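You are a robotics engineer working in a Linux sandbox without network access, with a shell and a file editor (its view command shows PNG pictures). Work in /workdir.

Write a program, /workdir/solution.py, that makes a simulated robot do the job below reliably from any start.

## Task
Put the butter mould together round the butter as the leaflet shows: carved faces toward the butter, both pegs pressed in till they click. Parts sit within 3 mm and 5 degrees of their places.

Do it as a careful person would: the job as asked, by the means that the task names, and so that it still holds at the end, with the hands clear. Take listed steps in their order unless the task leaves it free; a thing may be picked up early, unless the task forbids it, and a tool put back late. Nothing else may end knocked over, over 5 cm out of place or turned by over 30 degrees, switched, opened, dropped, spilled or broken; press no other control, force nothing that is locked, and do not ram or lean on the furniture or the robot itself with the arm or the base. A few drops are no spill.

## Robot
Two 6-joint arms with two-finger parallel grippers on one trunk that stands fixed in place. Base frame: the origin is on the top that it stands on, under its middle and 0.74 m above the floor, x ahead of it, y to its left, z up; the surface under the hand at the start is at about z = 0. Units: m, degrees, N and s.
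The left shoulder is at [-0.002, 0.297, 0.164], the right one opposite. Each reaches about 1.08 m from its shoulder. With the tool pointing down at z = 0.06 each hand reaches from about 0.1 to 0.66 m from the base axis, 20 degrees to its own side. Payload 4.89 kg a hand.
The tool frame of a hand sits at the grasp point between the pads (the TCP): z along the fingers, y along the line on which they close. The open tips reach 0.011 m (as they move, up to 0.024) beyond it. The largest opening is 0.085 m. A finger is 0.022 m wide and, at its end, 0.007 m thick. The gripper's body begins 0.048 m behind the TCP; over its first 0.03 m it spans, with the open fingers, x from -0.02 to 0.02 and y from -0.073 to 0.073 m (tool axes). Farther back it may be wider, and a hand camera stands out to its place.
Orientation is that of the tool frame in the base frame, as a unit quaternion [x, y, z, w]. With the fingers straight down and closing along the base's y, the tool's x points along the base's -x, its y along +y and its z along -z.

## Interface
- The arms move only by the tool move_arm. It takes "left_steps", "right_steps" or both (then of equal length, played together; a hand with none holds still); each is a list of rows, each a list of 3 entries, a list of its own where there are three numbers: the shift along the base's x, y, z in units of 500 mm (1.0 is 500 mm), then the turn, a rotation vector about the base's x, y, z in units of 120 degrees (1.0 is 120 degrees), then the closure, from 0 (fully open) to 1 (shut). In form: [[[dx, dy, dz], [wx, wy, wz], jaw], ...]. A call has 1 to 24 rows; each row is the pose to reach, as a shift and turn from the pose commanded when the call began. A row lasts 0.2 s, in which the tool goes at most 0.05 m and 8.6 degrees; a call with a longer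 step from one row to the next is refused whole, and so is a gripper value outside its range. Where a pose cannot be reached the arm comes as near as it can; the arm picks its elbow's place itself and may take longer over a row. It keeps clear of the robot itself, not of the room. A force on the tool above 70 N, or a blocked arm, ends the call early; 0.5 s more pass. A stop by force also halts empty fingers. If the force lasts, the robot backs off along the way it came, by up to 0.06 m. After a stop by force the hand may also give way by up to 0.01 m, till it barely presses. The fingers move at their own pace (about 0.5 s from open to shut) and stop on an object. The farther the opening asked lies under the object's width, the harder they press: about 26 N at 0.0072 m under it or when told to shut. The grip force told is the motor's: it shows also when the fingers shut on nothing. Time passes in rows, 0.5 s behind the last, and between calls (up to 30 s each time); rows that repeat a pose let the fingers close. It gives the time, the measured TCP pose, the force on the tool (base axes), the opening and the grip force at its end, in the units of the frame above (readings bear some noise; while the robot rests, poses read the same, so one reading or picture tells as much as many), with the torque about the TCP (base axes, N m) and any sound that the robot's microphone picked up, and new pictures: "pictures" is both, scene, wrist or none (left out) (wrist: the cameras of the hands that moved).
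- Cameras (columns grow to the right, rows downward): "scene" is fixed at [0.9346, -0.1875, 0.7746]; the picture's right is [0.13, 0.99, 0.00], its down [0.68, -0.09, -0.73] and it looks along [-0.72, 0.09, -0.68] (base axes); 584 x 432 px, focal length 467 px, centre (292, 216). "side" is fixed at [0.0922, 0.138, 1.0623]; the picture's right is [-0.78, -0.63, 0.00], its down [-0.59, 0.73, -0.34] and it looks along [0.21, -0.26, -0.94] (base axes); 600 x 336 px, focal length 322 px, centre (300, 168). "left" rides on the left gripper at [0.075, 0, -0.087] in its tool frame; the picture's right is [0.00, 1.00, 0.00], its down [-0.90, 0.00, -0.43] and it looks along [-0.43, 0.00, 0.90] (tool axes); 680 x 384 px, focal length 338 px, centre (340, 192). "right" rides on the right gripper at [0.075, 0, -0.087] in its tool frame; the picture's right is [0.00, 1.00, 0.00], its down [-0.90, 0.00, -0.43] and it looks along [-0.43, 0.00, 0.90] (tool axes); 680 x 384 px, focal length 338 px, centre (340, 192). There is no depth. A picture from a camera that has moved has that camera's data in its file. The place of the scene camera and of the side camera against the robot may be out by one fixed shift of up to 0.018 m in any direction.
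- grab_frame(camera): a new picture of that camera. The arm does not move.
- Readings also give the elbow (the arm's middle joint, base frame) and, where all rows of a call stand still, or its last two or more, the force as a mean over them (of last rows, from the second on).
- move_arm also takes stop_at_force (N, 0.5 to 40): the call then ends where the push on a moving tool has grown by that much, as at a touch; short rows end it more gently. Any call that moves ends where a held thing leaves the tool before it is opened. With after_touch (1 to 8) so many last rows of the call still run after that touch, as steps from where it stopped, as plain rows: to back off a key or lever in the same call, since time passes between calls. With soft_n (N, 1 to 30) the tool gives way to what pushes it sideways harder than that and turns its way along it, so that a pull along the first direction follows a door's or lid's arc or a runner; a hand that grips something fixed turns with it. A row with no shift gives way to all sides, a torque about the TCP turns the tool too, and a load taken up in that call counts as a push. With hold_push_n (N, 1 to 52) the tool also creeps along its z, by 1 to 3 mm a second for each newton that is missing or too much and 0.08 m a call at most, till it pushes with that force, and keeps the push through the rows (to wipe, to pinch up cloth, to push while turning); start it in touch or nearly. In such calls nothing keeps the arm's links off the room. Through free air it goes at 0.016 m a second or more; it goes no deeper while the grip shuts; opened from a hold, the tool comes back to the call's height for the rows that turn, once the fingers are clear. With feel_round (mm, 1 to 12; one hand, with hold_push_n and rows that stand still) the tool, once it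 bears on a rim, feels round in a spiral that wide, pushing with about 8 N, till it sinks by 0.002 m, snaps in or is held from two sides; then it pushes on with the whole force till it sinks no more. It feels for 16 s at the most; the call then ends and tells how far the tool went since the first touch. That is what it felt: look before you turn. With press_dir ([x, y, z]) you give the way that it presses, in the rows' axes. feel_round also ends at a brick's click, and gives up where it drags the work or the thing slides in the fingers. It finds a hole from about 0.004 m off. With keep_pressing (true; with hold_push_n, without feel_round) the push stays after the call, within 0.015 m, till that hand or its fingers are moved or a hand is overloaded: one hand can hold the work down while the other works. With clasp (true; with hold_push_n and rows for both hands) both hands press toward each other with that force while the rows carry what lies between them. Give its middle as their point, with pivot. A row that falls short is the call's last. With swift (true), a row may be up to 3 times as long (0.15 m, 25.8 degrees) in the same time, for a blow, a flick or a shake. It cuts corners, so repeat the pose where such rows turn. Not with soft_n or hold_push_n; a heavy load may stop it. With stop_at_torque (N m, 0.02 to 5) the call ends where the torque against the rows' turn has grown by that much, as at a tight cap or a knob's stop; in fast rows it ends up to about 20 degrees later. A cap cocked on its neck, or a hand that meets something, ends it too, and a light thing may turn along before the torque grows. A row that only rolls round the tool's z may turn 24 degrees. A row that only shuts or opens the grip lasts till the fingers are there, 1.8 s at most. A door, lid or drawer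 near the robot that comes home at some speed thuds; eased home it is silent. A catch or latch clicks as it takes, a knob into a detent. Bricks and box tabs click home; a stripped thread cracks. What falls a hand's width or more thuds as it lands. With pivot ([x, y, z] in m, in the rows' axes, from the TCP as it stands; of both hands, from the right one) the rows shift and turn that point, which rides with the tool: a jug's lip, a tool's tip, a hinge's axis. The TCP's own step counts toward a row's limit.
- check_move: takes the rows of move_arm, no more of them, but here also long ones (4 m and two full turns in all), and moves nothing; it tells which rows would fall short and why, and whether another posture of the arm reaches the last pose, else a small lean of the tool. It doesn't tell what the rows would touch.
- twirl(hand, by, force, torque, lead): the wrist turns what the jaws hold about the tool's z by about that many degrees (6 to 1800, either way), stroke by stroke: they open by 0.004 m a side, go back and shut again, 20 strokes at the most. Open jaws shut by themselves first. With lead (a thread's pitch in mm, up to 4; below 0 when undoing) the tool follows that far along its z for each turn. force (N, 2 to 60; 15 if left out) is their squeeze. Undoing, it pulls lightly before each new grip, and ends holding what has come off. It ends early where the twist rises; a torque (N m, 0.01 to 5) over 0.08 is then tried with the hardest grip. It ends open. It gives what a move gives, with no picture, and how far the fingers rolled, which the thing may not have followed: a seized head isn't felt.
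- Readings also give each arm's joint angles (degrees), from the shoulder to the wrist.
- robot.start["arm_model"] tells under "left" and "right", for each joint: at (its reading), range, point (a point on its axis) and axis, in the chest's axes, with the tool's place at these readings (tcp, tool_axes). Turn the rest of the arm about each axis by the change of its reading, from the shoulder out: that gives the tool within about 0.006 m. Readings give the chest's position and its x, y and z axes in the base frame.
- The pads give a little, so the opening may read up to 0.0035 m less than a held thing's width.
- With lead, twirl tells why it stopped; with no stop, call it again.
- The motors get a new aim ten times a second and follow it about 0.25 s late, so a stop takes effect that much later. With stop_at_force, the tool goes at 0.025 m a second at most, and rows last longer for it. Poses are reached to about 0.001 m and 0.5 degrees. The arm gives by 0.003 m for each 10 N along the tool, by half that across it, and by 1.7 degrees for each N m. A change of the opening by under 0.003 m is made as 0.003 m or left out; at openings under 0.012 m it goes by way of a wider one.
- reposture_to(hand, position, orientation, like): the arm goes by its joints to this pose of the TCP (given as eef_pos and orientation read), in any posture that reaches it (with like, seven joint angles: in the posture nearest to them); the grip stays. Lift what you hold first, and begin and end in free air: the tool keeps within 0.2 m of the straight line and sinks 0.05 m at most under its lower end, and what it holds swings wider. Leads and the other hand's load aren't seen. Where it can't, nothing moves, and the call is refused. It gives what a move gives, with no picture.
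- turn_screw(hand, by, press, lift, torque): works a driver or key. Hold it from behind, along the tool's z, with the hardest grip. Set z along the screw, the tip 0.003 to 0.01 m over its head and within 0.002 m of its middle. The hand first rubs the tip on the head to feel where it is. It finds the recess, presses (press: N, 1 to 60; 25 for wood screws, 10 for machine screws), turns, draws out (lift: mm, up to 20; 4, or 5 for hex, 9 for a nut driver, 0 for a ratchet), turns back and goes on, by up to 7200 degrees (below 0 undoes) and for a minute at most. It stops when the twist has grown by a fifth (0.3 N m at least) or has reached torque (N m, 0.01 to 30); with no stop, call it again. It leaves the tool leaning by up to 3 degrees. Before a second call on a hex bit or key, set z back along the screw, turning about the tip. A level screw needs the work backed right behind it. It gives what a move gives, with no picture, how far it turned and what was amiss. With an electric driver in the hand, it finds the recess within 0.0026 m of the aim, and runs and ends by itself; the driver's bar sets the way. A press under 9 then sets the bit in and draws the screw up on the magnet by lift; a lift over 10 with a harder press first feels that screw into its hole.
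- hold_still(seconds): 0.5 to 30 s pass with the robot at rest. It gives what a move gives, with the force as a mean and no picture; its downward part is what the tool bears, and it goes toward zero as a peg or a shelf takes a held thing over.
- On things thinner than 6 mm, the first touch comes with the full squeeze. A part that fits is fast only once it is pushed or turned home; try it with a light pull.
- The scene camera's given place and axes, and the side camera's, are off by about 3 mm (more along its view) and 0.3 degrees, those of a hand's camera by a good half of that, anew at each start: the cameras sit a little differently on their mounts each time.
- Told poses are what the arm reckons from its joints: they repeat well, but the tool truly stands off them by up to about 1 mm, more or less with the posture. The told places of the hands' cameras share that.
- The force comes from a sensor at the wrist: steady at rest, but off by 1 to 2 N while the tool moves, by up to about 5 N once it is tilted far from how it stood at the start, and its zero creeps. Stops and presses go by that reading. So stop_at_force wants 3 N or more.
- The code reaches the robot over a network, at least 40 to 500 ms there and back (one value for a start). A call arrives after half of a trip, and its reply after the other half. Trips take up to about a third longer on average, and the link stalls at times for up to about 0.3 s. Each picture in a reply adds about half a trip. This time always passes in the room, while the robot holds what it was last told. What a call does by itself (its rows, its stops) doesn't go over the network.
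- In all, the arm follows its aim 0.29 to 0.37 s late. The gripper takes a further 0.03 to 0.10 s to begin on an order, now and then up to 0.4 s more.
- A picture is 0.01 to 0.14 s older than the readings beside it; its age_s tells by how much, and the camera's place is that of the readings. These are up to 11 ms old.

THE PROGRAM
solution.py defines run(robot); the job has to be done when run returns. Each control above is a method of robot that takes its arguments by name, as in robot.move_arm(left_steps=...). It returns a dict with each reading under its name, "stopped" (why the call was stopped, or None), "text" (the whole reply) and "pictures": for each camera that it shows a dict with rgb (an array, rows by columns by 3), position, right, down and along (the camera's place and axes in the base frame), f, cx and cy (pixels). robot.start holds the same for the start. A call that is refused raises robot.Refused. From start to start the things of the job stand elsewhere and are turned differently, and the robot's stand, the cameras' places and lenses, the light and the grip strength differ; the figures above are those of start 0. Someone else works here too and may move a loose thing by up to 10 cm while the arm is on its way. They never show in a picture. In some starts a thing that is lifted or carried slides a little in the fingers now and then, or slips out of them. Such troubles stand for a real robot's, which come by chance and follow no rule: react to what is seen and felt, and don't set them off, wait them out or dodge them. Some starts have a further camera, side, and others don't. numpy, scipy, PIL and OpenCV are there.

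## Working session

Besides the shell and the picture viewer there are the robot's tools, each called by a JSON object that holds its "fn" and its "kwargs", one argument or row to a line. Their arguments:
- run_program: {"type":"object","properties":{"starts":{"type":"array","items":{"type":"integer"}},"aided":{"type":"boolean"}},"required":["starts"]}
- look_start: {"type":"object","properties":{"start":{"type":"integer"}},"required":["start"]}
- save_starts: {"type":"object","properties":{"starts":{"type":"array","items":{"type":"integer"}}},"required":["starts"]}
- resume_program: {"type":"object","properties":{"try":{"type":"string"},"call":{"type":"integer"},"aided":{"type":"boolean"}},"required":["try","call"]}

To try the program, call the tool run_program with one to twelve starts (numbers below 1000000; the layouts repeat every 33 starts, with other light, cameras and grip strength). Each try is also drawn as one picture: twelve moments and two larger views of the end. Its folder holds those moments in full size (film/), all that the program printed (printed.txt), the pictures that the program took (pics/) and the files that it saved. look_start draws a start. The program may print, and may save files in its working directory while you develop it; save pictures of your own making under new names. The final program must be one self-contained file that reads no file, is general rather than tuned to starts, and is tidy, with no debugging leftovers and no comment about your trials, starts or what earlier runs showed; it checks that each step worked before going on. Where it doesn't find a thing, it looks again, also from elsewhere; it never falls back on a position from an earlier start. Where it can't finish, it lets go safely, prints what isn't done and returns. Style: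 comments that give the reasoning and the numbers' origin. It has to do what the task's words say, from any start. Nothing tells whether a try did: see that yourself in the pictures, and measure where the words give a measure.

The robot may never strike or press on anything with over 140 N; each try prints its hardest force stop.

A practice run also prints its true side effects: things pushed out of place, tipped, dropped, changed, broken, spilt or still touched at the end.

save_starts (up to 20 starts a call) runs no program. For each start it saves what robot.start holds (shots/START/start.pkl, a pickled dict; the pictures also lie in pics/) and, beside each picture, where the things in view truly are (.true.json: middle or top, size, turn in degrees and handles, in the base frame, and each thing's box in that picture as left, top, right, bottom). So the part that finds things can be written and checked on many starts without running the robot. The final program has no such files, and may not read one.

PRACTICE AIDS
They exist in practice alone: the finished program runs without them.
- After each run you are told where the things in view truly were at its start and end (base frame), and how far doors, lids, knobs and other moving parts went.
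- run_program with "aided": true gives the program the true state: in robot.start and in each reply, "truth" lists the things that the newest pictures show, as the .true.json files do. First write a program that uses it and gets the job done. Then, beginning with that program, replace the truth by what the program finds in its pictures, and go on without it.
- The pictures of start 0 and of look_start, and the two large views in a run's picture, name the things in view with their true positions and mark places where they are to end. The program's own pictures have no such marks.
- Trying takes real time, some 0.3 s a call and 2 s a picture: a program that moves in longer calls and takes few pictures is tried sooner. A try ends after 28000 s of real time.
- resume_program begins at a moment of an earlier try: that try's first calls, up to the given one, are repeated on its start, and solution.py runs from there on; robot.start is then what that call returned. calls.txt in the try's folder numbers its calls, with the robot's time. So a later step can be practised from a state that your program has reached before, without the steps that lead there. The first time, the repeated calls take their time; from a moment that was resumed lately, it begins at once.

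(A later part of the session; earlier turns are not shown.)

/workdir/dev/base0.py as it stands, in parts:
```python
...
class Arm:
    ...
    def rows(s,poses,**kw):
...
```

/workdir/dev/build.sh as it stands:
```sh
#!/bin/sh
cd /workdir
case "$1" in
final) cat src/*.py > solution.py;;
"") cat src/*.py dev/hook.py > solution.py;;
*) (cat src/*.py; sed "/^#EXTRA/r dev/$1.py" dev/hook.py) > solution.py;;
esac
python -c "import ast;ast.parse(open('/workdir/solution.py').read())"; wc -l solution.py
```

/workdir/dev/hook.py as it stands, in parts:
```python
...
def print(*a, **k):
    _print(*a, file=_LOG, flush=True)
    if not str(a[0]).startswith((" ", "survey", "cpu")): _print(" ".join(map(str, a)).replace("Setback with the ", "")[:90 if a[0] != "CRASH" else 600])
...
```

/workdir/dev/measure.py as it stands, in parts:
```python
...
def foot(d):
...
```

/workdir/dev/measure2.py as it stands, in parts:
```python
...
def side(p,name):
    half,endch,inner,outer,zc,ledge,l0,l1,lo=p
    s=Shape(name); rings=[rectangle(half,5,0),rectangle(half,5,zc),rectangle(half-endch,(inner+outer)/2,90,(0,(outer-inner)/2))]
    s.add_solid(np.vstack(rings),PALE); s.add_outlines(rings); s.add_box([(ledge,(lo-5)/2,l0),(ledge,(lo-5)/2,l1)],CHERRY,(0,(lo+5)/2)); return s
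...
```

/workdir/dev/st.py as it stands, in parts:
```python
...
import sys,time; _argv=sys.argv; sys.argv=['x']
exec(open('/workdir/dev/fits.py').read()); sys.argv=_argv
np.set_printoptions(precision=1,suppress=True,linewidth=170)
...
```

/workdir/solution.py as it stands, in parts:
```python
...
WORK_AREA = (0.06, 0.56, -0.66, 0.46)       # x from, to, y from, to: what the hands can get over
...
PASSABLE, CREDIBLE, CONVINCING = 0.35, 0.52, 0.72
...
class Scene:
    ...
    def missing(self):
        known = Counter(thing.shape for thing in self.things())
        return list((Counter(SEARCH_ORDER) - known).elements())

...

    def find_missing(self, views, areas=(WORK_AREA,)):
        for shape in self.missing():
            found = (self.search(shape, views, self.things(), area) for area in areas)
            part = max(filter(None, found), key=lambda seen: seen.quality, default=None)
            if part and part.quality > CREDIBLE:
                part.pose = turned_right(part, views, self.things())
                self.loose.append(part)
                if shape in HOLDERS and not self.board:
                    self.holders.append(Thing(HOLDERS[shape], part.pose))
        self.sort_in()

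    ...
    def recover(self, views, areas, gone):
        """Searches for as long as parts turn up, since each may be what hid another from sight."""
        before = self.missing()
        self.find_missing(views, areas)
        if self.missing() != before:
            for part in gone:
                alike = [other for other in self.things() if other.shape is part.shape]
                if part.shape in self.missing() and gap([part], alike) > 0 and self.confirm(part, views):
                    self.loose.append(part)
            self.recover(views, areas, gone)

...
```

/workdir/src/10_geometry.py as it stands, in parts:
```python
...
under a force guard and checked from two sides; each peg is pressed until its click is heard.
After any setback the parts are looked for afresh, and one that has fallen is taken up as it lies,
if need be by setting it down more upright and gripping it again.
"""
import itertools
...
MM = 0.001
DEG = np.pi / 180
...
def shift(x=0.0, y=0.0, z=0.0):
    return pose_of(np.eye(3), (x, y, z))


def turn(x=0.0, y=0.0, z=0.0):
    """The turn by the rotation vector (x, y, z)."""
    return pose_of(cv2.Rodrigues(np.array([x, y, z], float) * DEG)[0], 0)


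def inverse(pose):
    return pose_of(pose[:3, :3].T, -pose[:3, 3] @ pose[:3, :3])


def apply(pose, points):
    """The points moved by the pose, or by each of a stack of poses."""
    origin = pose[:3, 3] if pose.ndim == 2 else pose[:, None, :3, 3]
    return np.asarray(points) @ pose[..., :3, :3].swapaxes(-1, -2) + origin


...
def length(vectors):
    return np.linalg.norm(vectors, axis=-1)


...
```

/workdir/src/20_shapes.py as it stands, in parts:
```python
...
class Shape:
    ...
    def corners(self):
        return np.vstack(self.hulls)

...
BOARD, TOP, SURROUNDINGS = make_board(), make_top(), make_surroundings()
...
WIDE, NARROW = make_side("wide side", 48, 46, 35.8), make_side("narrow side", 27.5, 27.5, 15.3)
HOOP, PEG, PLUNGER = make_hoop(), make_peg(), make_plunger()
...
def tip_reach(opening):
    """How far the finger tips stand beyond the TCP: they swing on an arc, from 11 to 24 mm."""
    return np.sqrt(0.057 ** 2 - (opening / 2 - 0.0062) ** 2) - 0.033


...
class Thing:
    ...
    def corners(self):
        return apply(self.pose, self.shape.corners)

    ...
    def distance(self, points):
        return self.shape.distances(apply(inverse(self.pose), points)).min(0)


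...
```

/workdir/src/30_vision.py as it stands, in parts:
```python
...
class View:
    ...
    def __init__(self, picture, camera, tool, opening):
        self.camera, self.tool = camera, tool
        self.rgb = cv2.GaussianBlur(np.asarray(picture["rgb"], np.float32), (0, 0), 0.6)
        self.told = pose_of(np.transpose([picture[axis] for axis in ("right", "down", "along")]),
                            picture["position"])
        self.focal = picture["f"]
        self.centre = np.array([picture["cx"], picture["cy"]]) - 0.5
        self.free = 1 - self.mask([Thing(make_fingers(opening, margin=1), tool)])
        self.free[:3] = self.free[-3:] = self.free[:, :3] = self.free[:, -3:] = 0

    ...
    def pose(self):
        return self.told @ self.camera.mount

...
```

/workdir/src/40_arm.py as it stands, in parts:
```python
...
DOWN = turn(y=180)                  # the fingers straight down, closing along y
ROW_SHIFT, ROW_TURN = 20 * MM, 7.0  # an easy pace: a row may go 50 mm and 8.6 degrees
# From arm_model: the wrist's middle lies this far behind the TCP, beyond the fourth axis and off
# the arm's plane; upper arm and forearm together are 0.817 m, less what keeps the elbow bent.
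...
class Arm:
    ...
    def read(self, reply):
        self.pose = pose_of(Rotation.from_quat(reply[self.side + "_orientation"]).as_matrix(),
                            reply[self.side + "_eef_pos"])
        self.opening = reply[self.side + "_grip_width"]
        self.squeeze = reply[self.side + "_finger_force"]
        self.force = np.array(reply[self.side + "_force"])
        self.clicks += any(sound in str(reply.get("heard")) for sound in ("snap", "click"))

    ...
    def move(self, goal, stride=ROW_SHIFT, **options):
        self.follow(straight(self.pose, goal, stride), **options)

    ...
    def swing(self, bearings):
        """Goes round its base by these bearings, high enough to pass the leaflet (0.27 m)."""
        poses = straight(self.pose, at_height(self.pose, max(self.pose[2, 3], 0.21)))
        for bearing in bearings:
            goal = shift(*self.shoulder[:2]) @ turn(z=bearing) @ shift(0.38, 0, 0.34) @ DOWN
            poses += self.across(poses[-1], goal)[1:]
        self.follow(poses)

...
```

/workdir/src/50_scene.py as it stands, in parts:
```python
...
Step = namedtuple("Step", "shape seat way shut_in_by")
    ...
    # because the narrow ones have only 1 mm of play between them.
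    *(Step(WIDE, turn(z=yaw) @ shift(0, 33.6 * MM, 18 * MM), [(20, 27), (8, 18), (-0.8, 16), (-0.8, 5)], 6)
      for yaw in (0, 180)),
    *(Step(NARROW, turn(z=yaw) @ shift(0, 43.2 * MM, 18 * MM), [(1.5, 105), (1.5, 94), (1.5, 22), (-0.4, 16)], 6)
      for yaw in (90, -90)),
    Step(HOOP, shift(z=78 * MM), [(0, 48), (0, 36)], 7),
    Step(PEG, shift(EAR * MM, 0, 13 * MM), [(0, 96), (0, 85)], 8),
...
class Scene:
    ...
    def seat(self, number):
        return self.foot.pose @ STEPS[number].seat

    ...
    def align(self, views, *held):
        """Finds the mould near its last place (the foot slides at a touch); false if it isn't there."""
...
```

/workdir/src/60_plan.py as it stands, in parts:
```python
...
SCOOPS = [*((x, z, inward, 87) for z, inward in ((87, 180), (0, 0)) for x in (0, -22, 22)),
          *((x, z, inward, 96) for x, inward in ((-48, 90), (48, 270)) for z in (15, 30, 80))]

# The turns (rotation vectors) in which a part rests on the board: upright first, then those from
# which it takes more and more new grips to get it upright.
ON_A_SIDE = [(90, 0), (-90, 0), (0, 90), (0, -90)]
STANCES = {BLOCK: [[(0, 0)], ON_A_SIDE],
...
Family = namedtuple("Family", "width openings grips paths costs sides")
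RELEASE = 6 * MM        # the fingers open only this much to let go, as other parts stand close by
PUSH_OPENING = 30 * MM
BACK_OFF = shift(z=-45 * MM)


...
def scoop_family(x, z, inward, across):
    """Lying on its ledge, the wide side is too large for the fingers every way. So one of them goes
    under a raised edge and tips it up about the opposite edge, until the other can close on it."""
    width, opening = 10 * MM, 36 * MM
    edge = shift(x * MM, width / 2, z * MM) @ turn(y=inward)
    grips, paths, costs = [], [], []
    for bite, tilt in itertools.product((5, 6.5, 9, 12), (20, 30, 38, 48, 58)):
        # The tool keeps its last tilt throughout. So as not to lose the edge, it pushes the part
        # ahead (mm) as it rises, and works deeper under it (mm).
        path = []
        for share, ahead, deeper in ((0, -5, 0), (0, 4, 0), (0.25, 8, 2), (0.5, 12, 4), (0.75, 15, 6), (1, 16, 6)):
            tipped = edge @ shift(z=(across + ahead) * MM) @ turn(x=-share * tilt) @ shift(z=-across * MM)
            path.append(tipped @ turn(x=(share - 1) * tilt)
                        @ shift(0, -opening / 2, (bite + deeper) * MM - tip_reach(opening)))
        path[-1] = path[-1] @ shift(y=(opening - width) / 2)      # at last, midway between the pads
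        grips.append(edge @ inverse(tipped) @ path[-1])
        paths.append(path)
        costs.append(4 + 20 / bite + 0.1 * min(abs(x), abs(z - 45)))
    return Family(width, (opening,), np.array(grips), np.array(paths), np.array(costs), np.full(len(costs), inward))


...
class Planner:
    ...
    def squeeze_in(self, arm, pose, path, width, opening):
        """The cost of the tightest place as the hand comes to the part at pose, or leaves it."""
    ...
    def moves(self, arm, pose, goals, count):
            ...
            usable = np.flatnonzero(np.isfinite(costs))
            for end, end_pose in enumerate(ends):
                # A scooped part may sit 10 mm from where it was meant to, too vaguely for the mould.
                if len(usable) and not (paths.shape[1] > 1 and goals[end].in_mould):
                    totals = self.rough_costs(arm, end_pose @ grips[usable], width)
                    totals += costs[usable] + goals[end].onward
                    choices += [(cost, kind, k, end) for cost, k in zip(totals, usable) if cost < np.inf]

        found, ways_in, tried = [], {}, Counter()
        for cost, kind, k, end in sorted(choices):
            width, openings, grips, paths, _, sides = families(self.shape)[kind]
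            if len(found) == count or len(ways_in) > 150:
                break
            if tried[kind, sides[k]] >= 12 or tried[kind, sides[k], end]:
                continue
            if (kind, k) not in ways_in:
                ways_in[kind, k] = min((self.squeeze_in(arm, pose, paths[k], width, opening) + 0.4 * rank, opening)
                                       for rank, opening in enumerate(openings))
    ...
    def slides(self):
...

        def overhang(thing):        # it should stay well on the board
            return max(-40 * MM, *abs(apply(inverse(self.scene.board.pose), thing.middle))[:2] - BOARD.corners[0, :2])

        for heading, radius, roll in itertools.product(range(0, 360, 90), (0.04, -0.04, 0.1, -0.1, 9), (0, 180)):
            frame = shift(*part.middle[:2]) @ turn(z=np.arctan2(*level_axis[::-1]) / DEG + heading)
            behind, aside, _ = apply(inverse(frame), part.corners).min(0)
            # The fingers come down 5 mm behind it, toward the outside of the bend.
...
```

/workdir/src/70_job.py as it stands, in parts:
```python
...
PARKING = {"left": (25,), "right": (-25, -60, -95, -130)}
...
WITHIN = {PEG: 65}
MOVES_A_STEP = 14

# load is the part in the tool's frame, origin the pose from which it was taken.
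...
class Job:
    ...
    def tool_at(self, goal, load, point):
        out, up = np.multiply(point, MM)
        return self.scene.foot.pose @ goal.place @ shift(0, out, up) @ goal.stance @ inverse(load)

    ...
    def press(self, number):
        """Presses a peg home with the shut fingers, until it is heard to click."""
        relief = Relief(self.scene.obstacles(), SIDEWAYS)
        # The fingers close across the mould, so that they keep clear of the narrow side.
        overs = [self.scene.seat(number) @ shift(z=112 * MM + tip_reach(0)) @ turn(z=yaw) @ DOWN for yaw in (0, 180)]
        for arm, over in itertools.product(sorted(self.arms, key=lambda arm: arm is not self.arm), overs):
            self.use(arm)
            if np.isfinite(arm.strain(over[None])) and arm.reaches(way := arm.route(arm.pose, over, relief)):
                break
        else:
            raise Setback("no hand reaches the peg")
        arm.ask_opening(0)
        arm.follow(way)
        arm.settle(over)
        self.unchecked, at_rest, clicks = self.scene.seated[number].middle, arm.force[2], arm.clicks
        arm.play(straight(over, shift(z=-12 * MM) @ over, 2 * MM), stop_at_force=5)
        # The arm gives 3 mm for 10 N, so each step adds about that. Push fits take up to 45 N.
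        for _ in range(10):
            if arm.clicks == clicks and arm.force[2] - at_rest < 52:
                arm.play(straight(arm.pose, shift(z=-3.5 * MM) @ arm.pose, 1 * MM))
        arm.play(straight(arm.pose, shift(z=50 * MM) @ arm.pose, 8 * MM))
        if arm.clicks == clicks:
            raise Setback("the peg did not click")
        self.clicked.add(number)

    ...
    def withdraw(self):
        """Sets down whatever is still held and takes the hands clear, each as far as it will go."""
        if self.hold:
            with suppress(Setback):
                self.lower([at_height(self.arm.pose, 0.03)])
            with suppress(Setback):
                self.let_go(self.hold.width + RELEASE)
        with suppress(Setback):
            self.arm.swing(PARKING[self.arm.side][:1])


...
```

View /tmp/a.png

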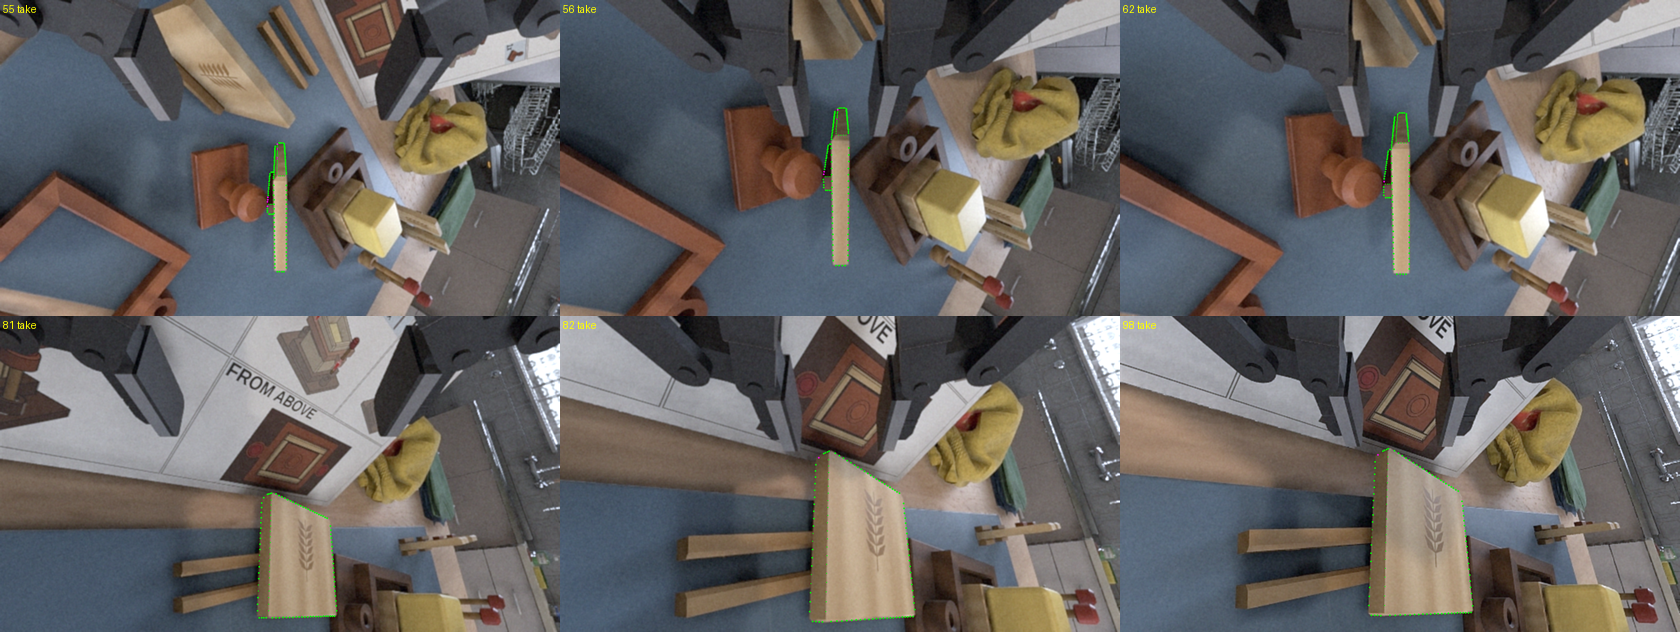

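```bash
cd /workdir && python - <<'E'
import sys; sys.path.insert(0,'/workdir/dev'); from ed import *
rep("def find_missing(self, views, areas=(WORK_AREA,)):","def find_missing(self, views, areas=(WORK_AREA,), bar=CREDIBLE):")
rep("if part and part.quality > CREDIBLE:","if part and part.quality > bar:")
rep("""        self.find_missing(views, areas)
        if self.missing() != before:
""","""        if len(before) > 1:
            self.find_missing(views, areas, CONVINCING)
        if self.missing() == before:
            self.find_missing(views, areas, CREDIBLE)
        if self.missing() != before:
""")
E
for n in 100 105 110 115; do cat src/*.py | awk -v n=$n 'length>n' | wc -l; done; awk 'length>110 {print FILENAME":"FNR": "$0}' src/*.py; python -m pyflakes solution.py 2>&1 | head -3
```

```text
93
39
16
5
src/30_vision.py:336:             gain = np.where(far < values[..., -1] + 5 * MM, (values[..., :-1] * channel).sum(2), -0.6 * buried)
src/40_arm.py:157:             rows.append([((pose[:3, 3] - self.pose[:3, 3]) / 0.5).tolist(), (turned / 120).tolist(), self.jaw])
src/50_scene.py:18:     *(Step(NARROW, turn(z=yaw) @ shift(0, 43.2 * MM, 18 * MM), [(1.5, 105), (1.5, 94), (1.5, 22), (-0.4, 16)], 6)
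src/60_plan.py:89:         for share, ahead, deeper in ((0, -5, 0), (0, 4, 0), (0.25, 8, 2), (0.5, 12, 4), (0.75, 15, 6), (1, 16, 6)):
src/60_plan.py:97:     return Family(width, (opening,), np.array(grips), np.array(paths), np.array(costs), np.full(len(costs), inward))
src/60_plan.py:173:                 ways_in[kind, k] = min((self.squeeze_in(arm, pose, paths[k], width, opening) + 0.4 * rank, opening)
src/60_plan.py:220:             return max(-40 * MM, *abs(apply(inverse(self.scene.board.pose), thing.middle))[:2] - BOARD.corners[0, :2])
src/60_plan.py:222:         for heading, radius, roll in itertools.product(range(0, 360, 90), (0.04, -0.04, 0.1, -0.1, 9), (0, 180)):
src/60_plan.py:228:             sweep = np.array([centre @ turn(z=way / radius / DEG) @ inverse(centre) for way in np.arange(9) * 10 * MM])
src/60_plan.py:243:             return length(self.spots - apply(slide[1], self.shape.middle)).min() + 0.02 * self.scene.random.random()
src/70_job.py:9: TOUR = {"right": ((0.32, -0.55, 90), (0.30, -0.36, 20), (0.32, -0.30, 150), (0.36, -0.12, -40), (0.30, -0.15, 90)),
src/70_job.py:10:         "left": ((0.30, 0.25, -90), (0.30, 0.08, -10), (0.32, 0.02, -160), (0.34, -0.14, 40), (0.28, -0.17, -90))}
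src/70_job.py:79:         for arm in sorted(self.arms, key=lambda arm: abs(arm.radius(point) - 0.48) - 0.15 * (arm is self.arm)):
src/70_job.py:117:             lost = len(views) < 2 or (scene.foot.distance([point * [1, 1, 0]])[0] < 0.1 and not scene.align(views))
src/70_job.py:145:                 over, put = (self.tool_at(move.goal, load.pose, point) for point in (move.goal.way[0], (0, 0)))
src/70_job.py:307:         overs = [self.scene.seat(number) @ shift(z=112 * MM + tip_reach(0)) @ turn(z=yaw) @ DOWN for yaw in (0, 180)]
python3.13: No module named pyflakes
```

```bash
cd /workdir && rm -rf src_bak7 && cp -r src src_bak7 && python - <<'E'
import sys; sys.path.insert(0,'/workdir/dev'); from ed import *
rep('''After any setback the parts are looked for afresh, and one that has fallen is taken up as it lies,
if need be by setting it down more upright and gripping it again.
''','''
After any setback the parts are looked for afresh. One that has fallen is taken up as it lies: if
need be it is first pushed clear or tipped up with one finger, and set down more upright for a new
grip. When a step has used up its moves, the hands let go and withdraw, and what is left is printed.
''')
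rep('''            gain = np.where(far < values[..., -1] + 5 * MM, (values[..., :-1] * channel).sum(2), -0.6 * buried)
''','''            in_sight = far < values[..., -1] + 5 * MM
            gain = np.where(in_sight, (values[..., :-1] * channel).sum(2), -0.6 * buried)
''')
rep('''            rows.append([((pose[:3, 3] - self.pose[:3, 3]) / 0.5).tolist(), (turned / 120).tolist(), self.jaw])
''','''            shifted = pose[:3, 3] - self.pose[:3, 3]
            rows.append([(shifted / UNIT_SHIFT).tolist(), (turned / UNIT_TURN).tolist(), self.jaw])
''')
rep('''ROW_SHIFT, ROW_TURN = 20 * MM, 7.0  # an easy pace: a row may go 50 mm and 8.6 degrees
''','''UNIT_SHIFT, UNIT_TURN = 0.5, 120    # what 1.0 stands for in a row of move_arm
ROW_SHIFT, ROW_TURN = 20 * MM, 7.0  # an easy pace: a row may go 50 mm and 8.6 degrees
''')
rep('''    *(Step(WIDE, turn(z=yaw) @ shift(0, 33.6 * MM, 18 * MM), [(20, 27), (8, 18), (-0.8, 16), (-0.8, 5)], 6)
      for yaw in (0, 180)),
    *(Step(NARROW, turn(z=yaw) @ shift(0, 43.2 * MM, 18 * MM), [(1.5, 105), (1.5, 94), (1.5, 22), (-0.4, 16)], 6)
      for yaw in (90, -90)),
''','''    *(Step(WIDE, turn(z=yaw) @ shift(0, 33.6 * MM, 18 * MM),
           [(20, 27), (8, 18), (-0.8, 16), (-0.8, 5)], 6) for yaw in (0, 180)),
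    *(Step(NARROW, turn(z=yaw) @ shift(0, 43.2 * MM, 18 * MM),
           [(1.5, 105), (1.5, 94), (1.5, 22), (-0.4, 16)], 6) for yaw in (90, -90)),
''')
rep('''          *((x, z, inward, 96) for x, inward in ((-48, 90), (48, 270)) for z in (15, 30, 80))]
''','''          *((x, z, inward, 96) for x, inward in ((-48, 90), (48, 270)) for z in (15, 30, 80))]
# The stages of a scoop: the share of the full tilt, and, so as not to lose the edge as it rises, how
# far the finger has pushed the part ahead and has worked deeper under it (mm).
SCOOP_STAGES = ((0, -5, 0), (0, 4, 0), (0.25, 8, 2), (0.5, 12, 4), (0.75, 15, 6), (1, 16, 6))
''')
rep('''        # The tool keeps its last tilt throughout. So as not to lose the edge, it pushes the part
        # ahead (mm) as it rises, and works deeper under it (mm).
        path = []
        for share, ahead, deeper in ((0, -5, 0), (0, 4, 0), (0.25, 8, 2), (0.5, 12, 4), (0.75, 15, 6), (1, 16, 6)):
''','''        path = []       # the tool keeps its last tilt throughout
        for share, ahead, deeper in SCOOP_STAGES:
''')
rep('''    return Family(width, (opening,), np.array(grips), np.array(paths), np.array(costs), np.full(len(costs), inward))
''','''    return Family(width, (opening,), *map(np.array, (grips, paths, costs)), np.full(len(costs), inward))
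''')
rep('''                ways_in[kind, k] = min((self.squeeze_in(arm, pose, paths[k], width, opening) + 0.4 * rank, opening)
                                       for rank, opening in enumerate(openings))
''','''                ways_in[kind, k] = min(
                    (self.squeeze_in(arm, pose, paths[k], width, opening) + 0.4 * rank, opening)
                    for rank, opening in enumerate(openings))
''')
rep('''        found, ways_in, tried = [], {}, Counter()
''','''        # The exact test for room is slow. It is made for the cheapest 150 grips at most, and a
        # direction is given up after 2 good moves or 12 bad ones.
        found, ways_in, tried = [], {}, Counter()
''')
rep('''        def overhang(thing):        # it should stay well on the board
            return max(-40 * MM, *abs(apply(inverse(self.scene.board.pose), thing.middle))[:2] - BOARD.corners[0, :2])

        for heading, radius, roll in itertools.product(range(0, 360, 90), (0.04, -0.04, 0.1, -0.1, 9), (0, 180)):
''','''        def overhang(thing):        # it should stay well on the board
            on_board = apply(inverse(self.scene.board.pose), thing.middle)
            return max(-40 * MM, *abs(on_board[:2]) - BOARD.corners[0, :2])

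        for heading, radius, roll in itertools.product(range(0, 360, 90), PUSH_BENDS, (0, 180)):
''')
rep('''PUSH_OPENING = 30 * MM
BACK_OFF = shift(z=-45 * MM)
''','''BACK_OFF = shift(z=-45 * MM)                    # takes the finger tips well clear of the deepest grip
PUSH_OPENING = 30 * MM                          # two tips this far apart keep a part from veering
PUSH_BENDS = (0.04, -0.04, 0.1, -0.1, 9)        # radii; the last one is as good as straight
''')
rep('''            sweep = np.array([centre @ turn(z=way / radius / DEG) @ inverse(centre) for way in np.arange(9) * 10 * MM])
''','''            sweep = np.array([centre @ turn(z=way * MM / radius / DEG) @ inverse(centre)
                              for way in range(0, 90, 10)])
''')
rep('''            return length(self.spots - apply(slide[1], self.shape.middle)).min() + 0.02 * self.scene.random.random()
''','''            whim = 20 * MM * self.scene.random.random()
            return length(self.spots - apply(slide[1], self.shape.middle)).min() + whim
''')
rep('''TOUR = {"right": ((0.32, -0.55, 90), (0.30, -0.36, 20), (0.32, -0.30, 150), (0.36, -0.12, -40), (0.30, -0.15, 90)),
        "left": ((0.30, 0.25, -90), (0.30, 0.08, -10), (0.32, 0.02, -160), (0.34, -0.14, 40), (0.28, -0.17, -90))}
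''','''TOUR = {"right": ((0.32, -0.55, 90), (0.30, -0.36, 20), (0.32, -0.30, 150),
                  (0.36, -0.12, -40), (0.30, -0.15, 90)),
        "left": ((0.30, 0.25, -90), (0.30, 0.08, -10), (0.32, 0.02, -160),
                 (0.34, -0.14, 40), (0.28, -0.17, -90))}
''')
rep('''        for arm in sorted(self.arms, key=lambda arm: abs(arm.radius(point) - 0.48) - 0.15 * (arm is self.arm)):
            if len(views) < min(count, 3):
''','''
        def bother(arm):        # least at half its reach, and without a change of arms
            return abs(arm.radius(point) - 0.48) - 0.15 * (arm is self.arm)

        for arm in sorted(self.arms, key=bother):
            if len(views) < min(count, 3):
''')
rep('''            lost = len(views) < 2 or (scene.foot.distance([point * [1, 1, 0]])[0] < 0.1 and not scene.align(views))
''','''            by_the_mould = scene.foot.distance([point * [1, 1, 0]])[0] < 0.1
            lost = len(views) < 2 or (by_the_mould and not scene.align(views))
''')
rep('''                over, put = (self.tool_at(move.goal, load.pose, point) for point in (move.goal.way[0], (0, 0)))
''','''                over = self.tool_at(move.goal, load.pose, move.goal.way[0])
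                put = self.tool_at(move.goal, load.pose, (0, 0))
''')
rep('''        # The fingers close across the mould, so that they keep clear of the narrow side.
        overs = [self.scene.seat(number) @ shift(z=112 * MM + tip_reach(0)) @ turn(z=yaw) @ DOWN for yaw in (0, 180)]
''','''        # The tips start 8 mm over its head, closed across the mould to keep clear of the narrow side.
        above = self.scene.seat(number) @ shift(z=PEG.corners[:, 2].max() + 8 * MM + tip_reach(0))
        overs = [above @ turn(z=yaw) @ DOWN for yaw in (0, 180)]
''')
rep('''        with suppress(Setback):
            self.arm.swing(PARKING[self.arm.side][:1])
''','''        if self.arm:
            with suppress(Setback):
                self.arm.swing(PARKING[self.arm.side][:1])
''')
rep("MOVES_A_STEP = 14\n","MOVES_A_STEP = 14       # a fallen part may take a push and three grips, and may fall again\n")
E
awk 'length>110 {print FILENAME":"FNR": "$0}' src/*.py; dev/build.sh; python - <<'E'
import ast,re,collections
src=''.join(open(f).read() for f in sorted(__import__('glob').glob('/workdir/src/*.py')))
t=ast.parse(src); c=collections.Counter(re.findall(r'[A-Za-z_]\w*',src))
for n in ast.walk(t):
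    if isinstance(n,(ast.FunctionDef,ast.ClassDef)) and c[n.name]<2: print('unused',n.name)
    if isinstance(n,ast.Name) and isinstance(n.ctx,ast.Store) and c[n.id]<2: print('unused var',n.id)
    if isinstance(n,ast.Attribute) and isinstance(n.ctx,ast.Store) and len(re.findall(r'\.'+n.attr+r'\b',src))<2: print('unused attr',n.attr)
E
```

```text
2080 solution.py
unused run
unused attr tool
```

```bash
cd /workdir && python - <<'E'
import sys; sys.path.insert(0,'/workdir/dev'); from ed import *
rep("        self.camera, self.tool = camera, tool\n","        self.camera = camera\n")
E
grep -n "\.tool\b" src/*.py dev/hook.py; dev/build.sh
```

```text
2080 solution.py
```

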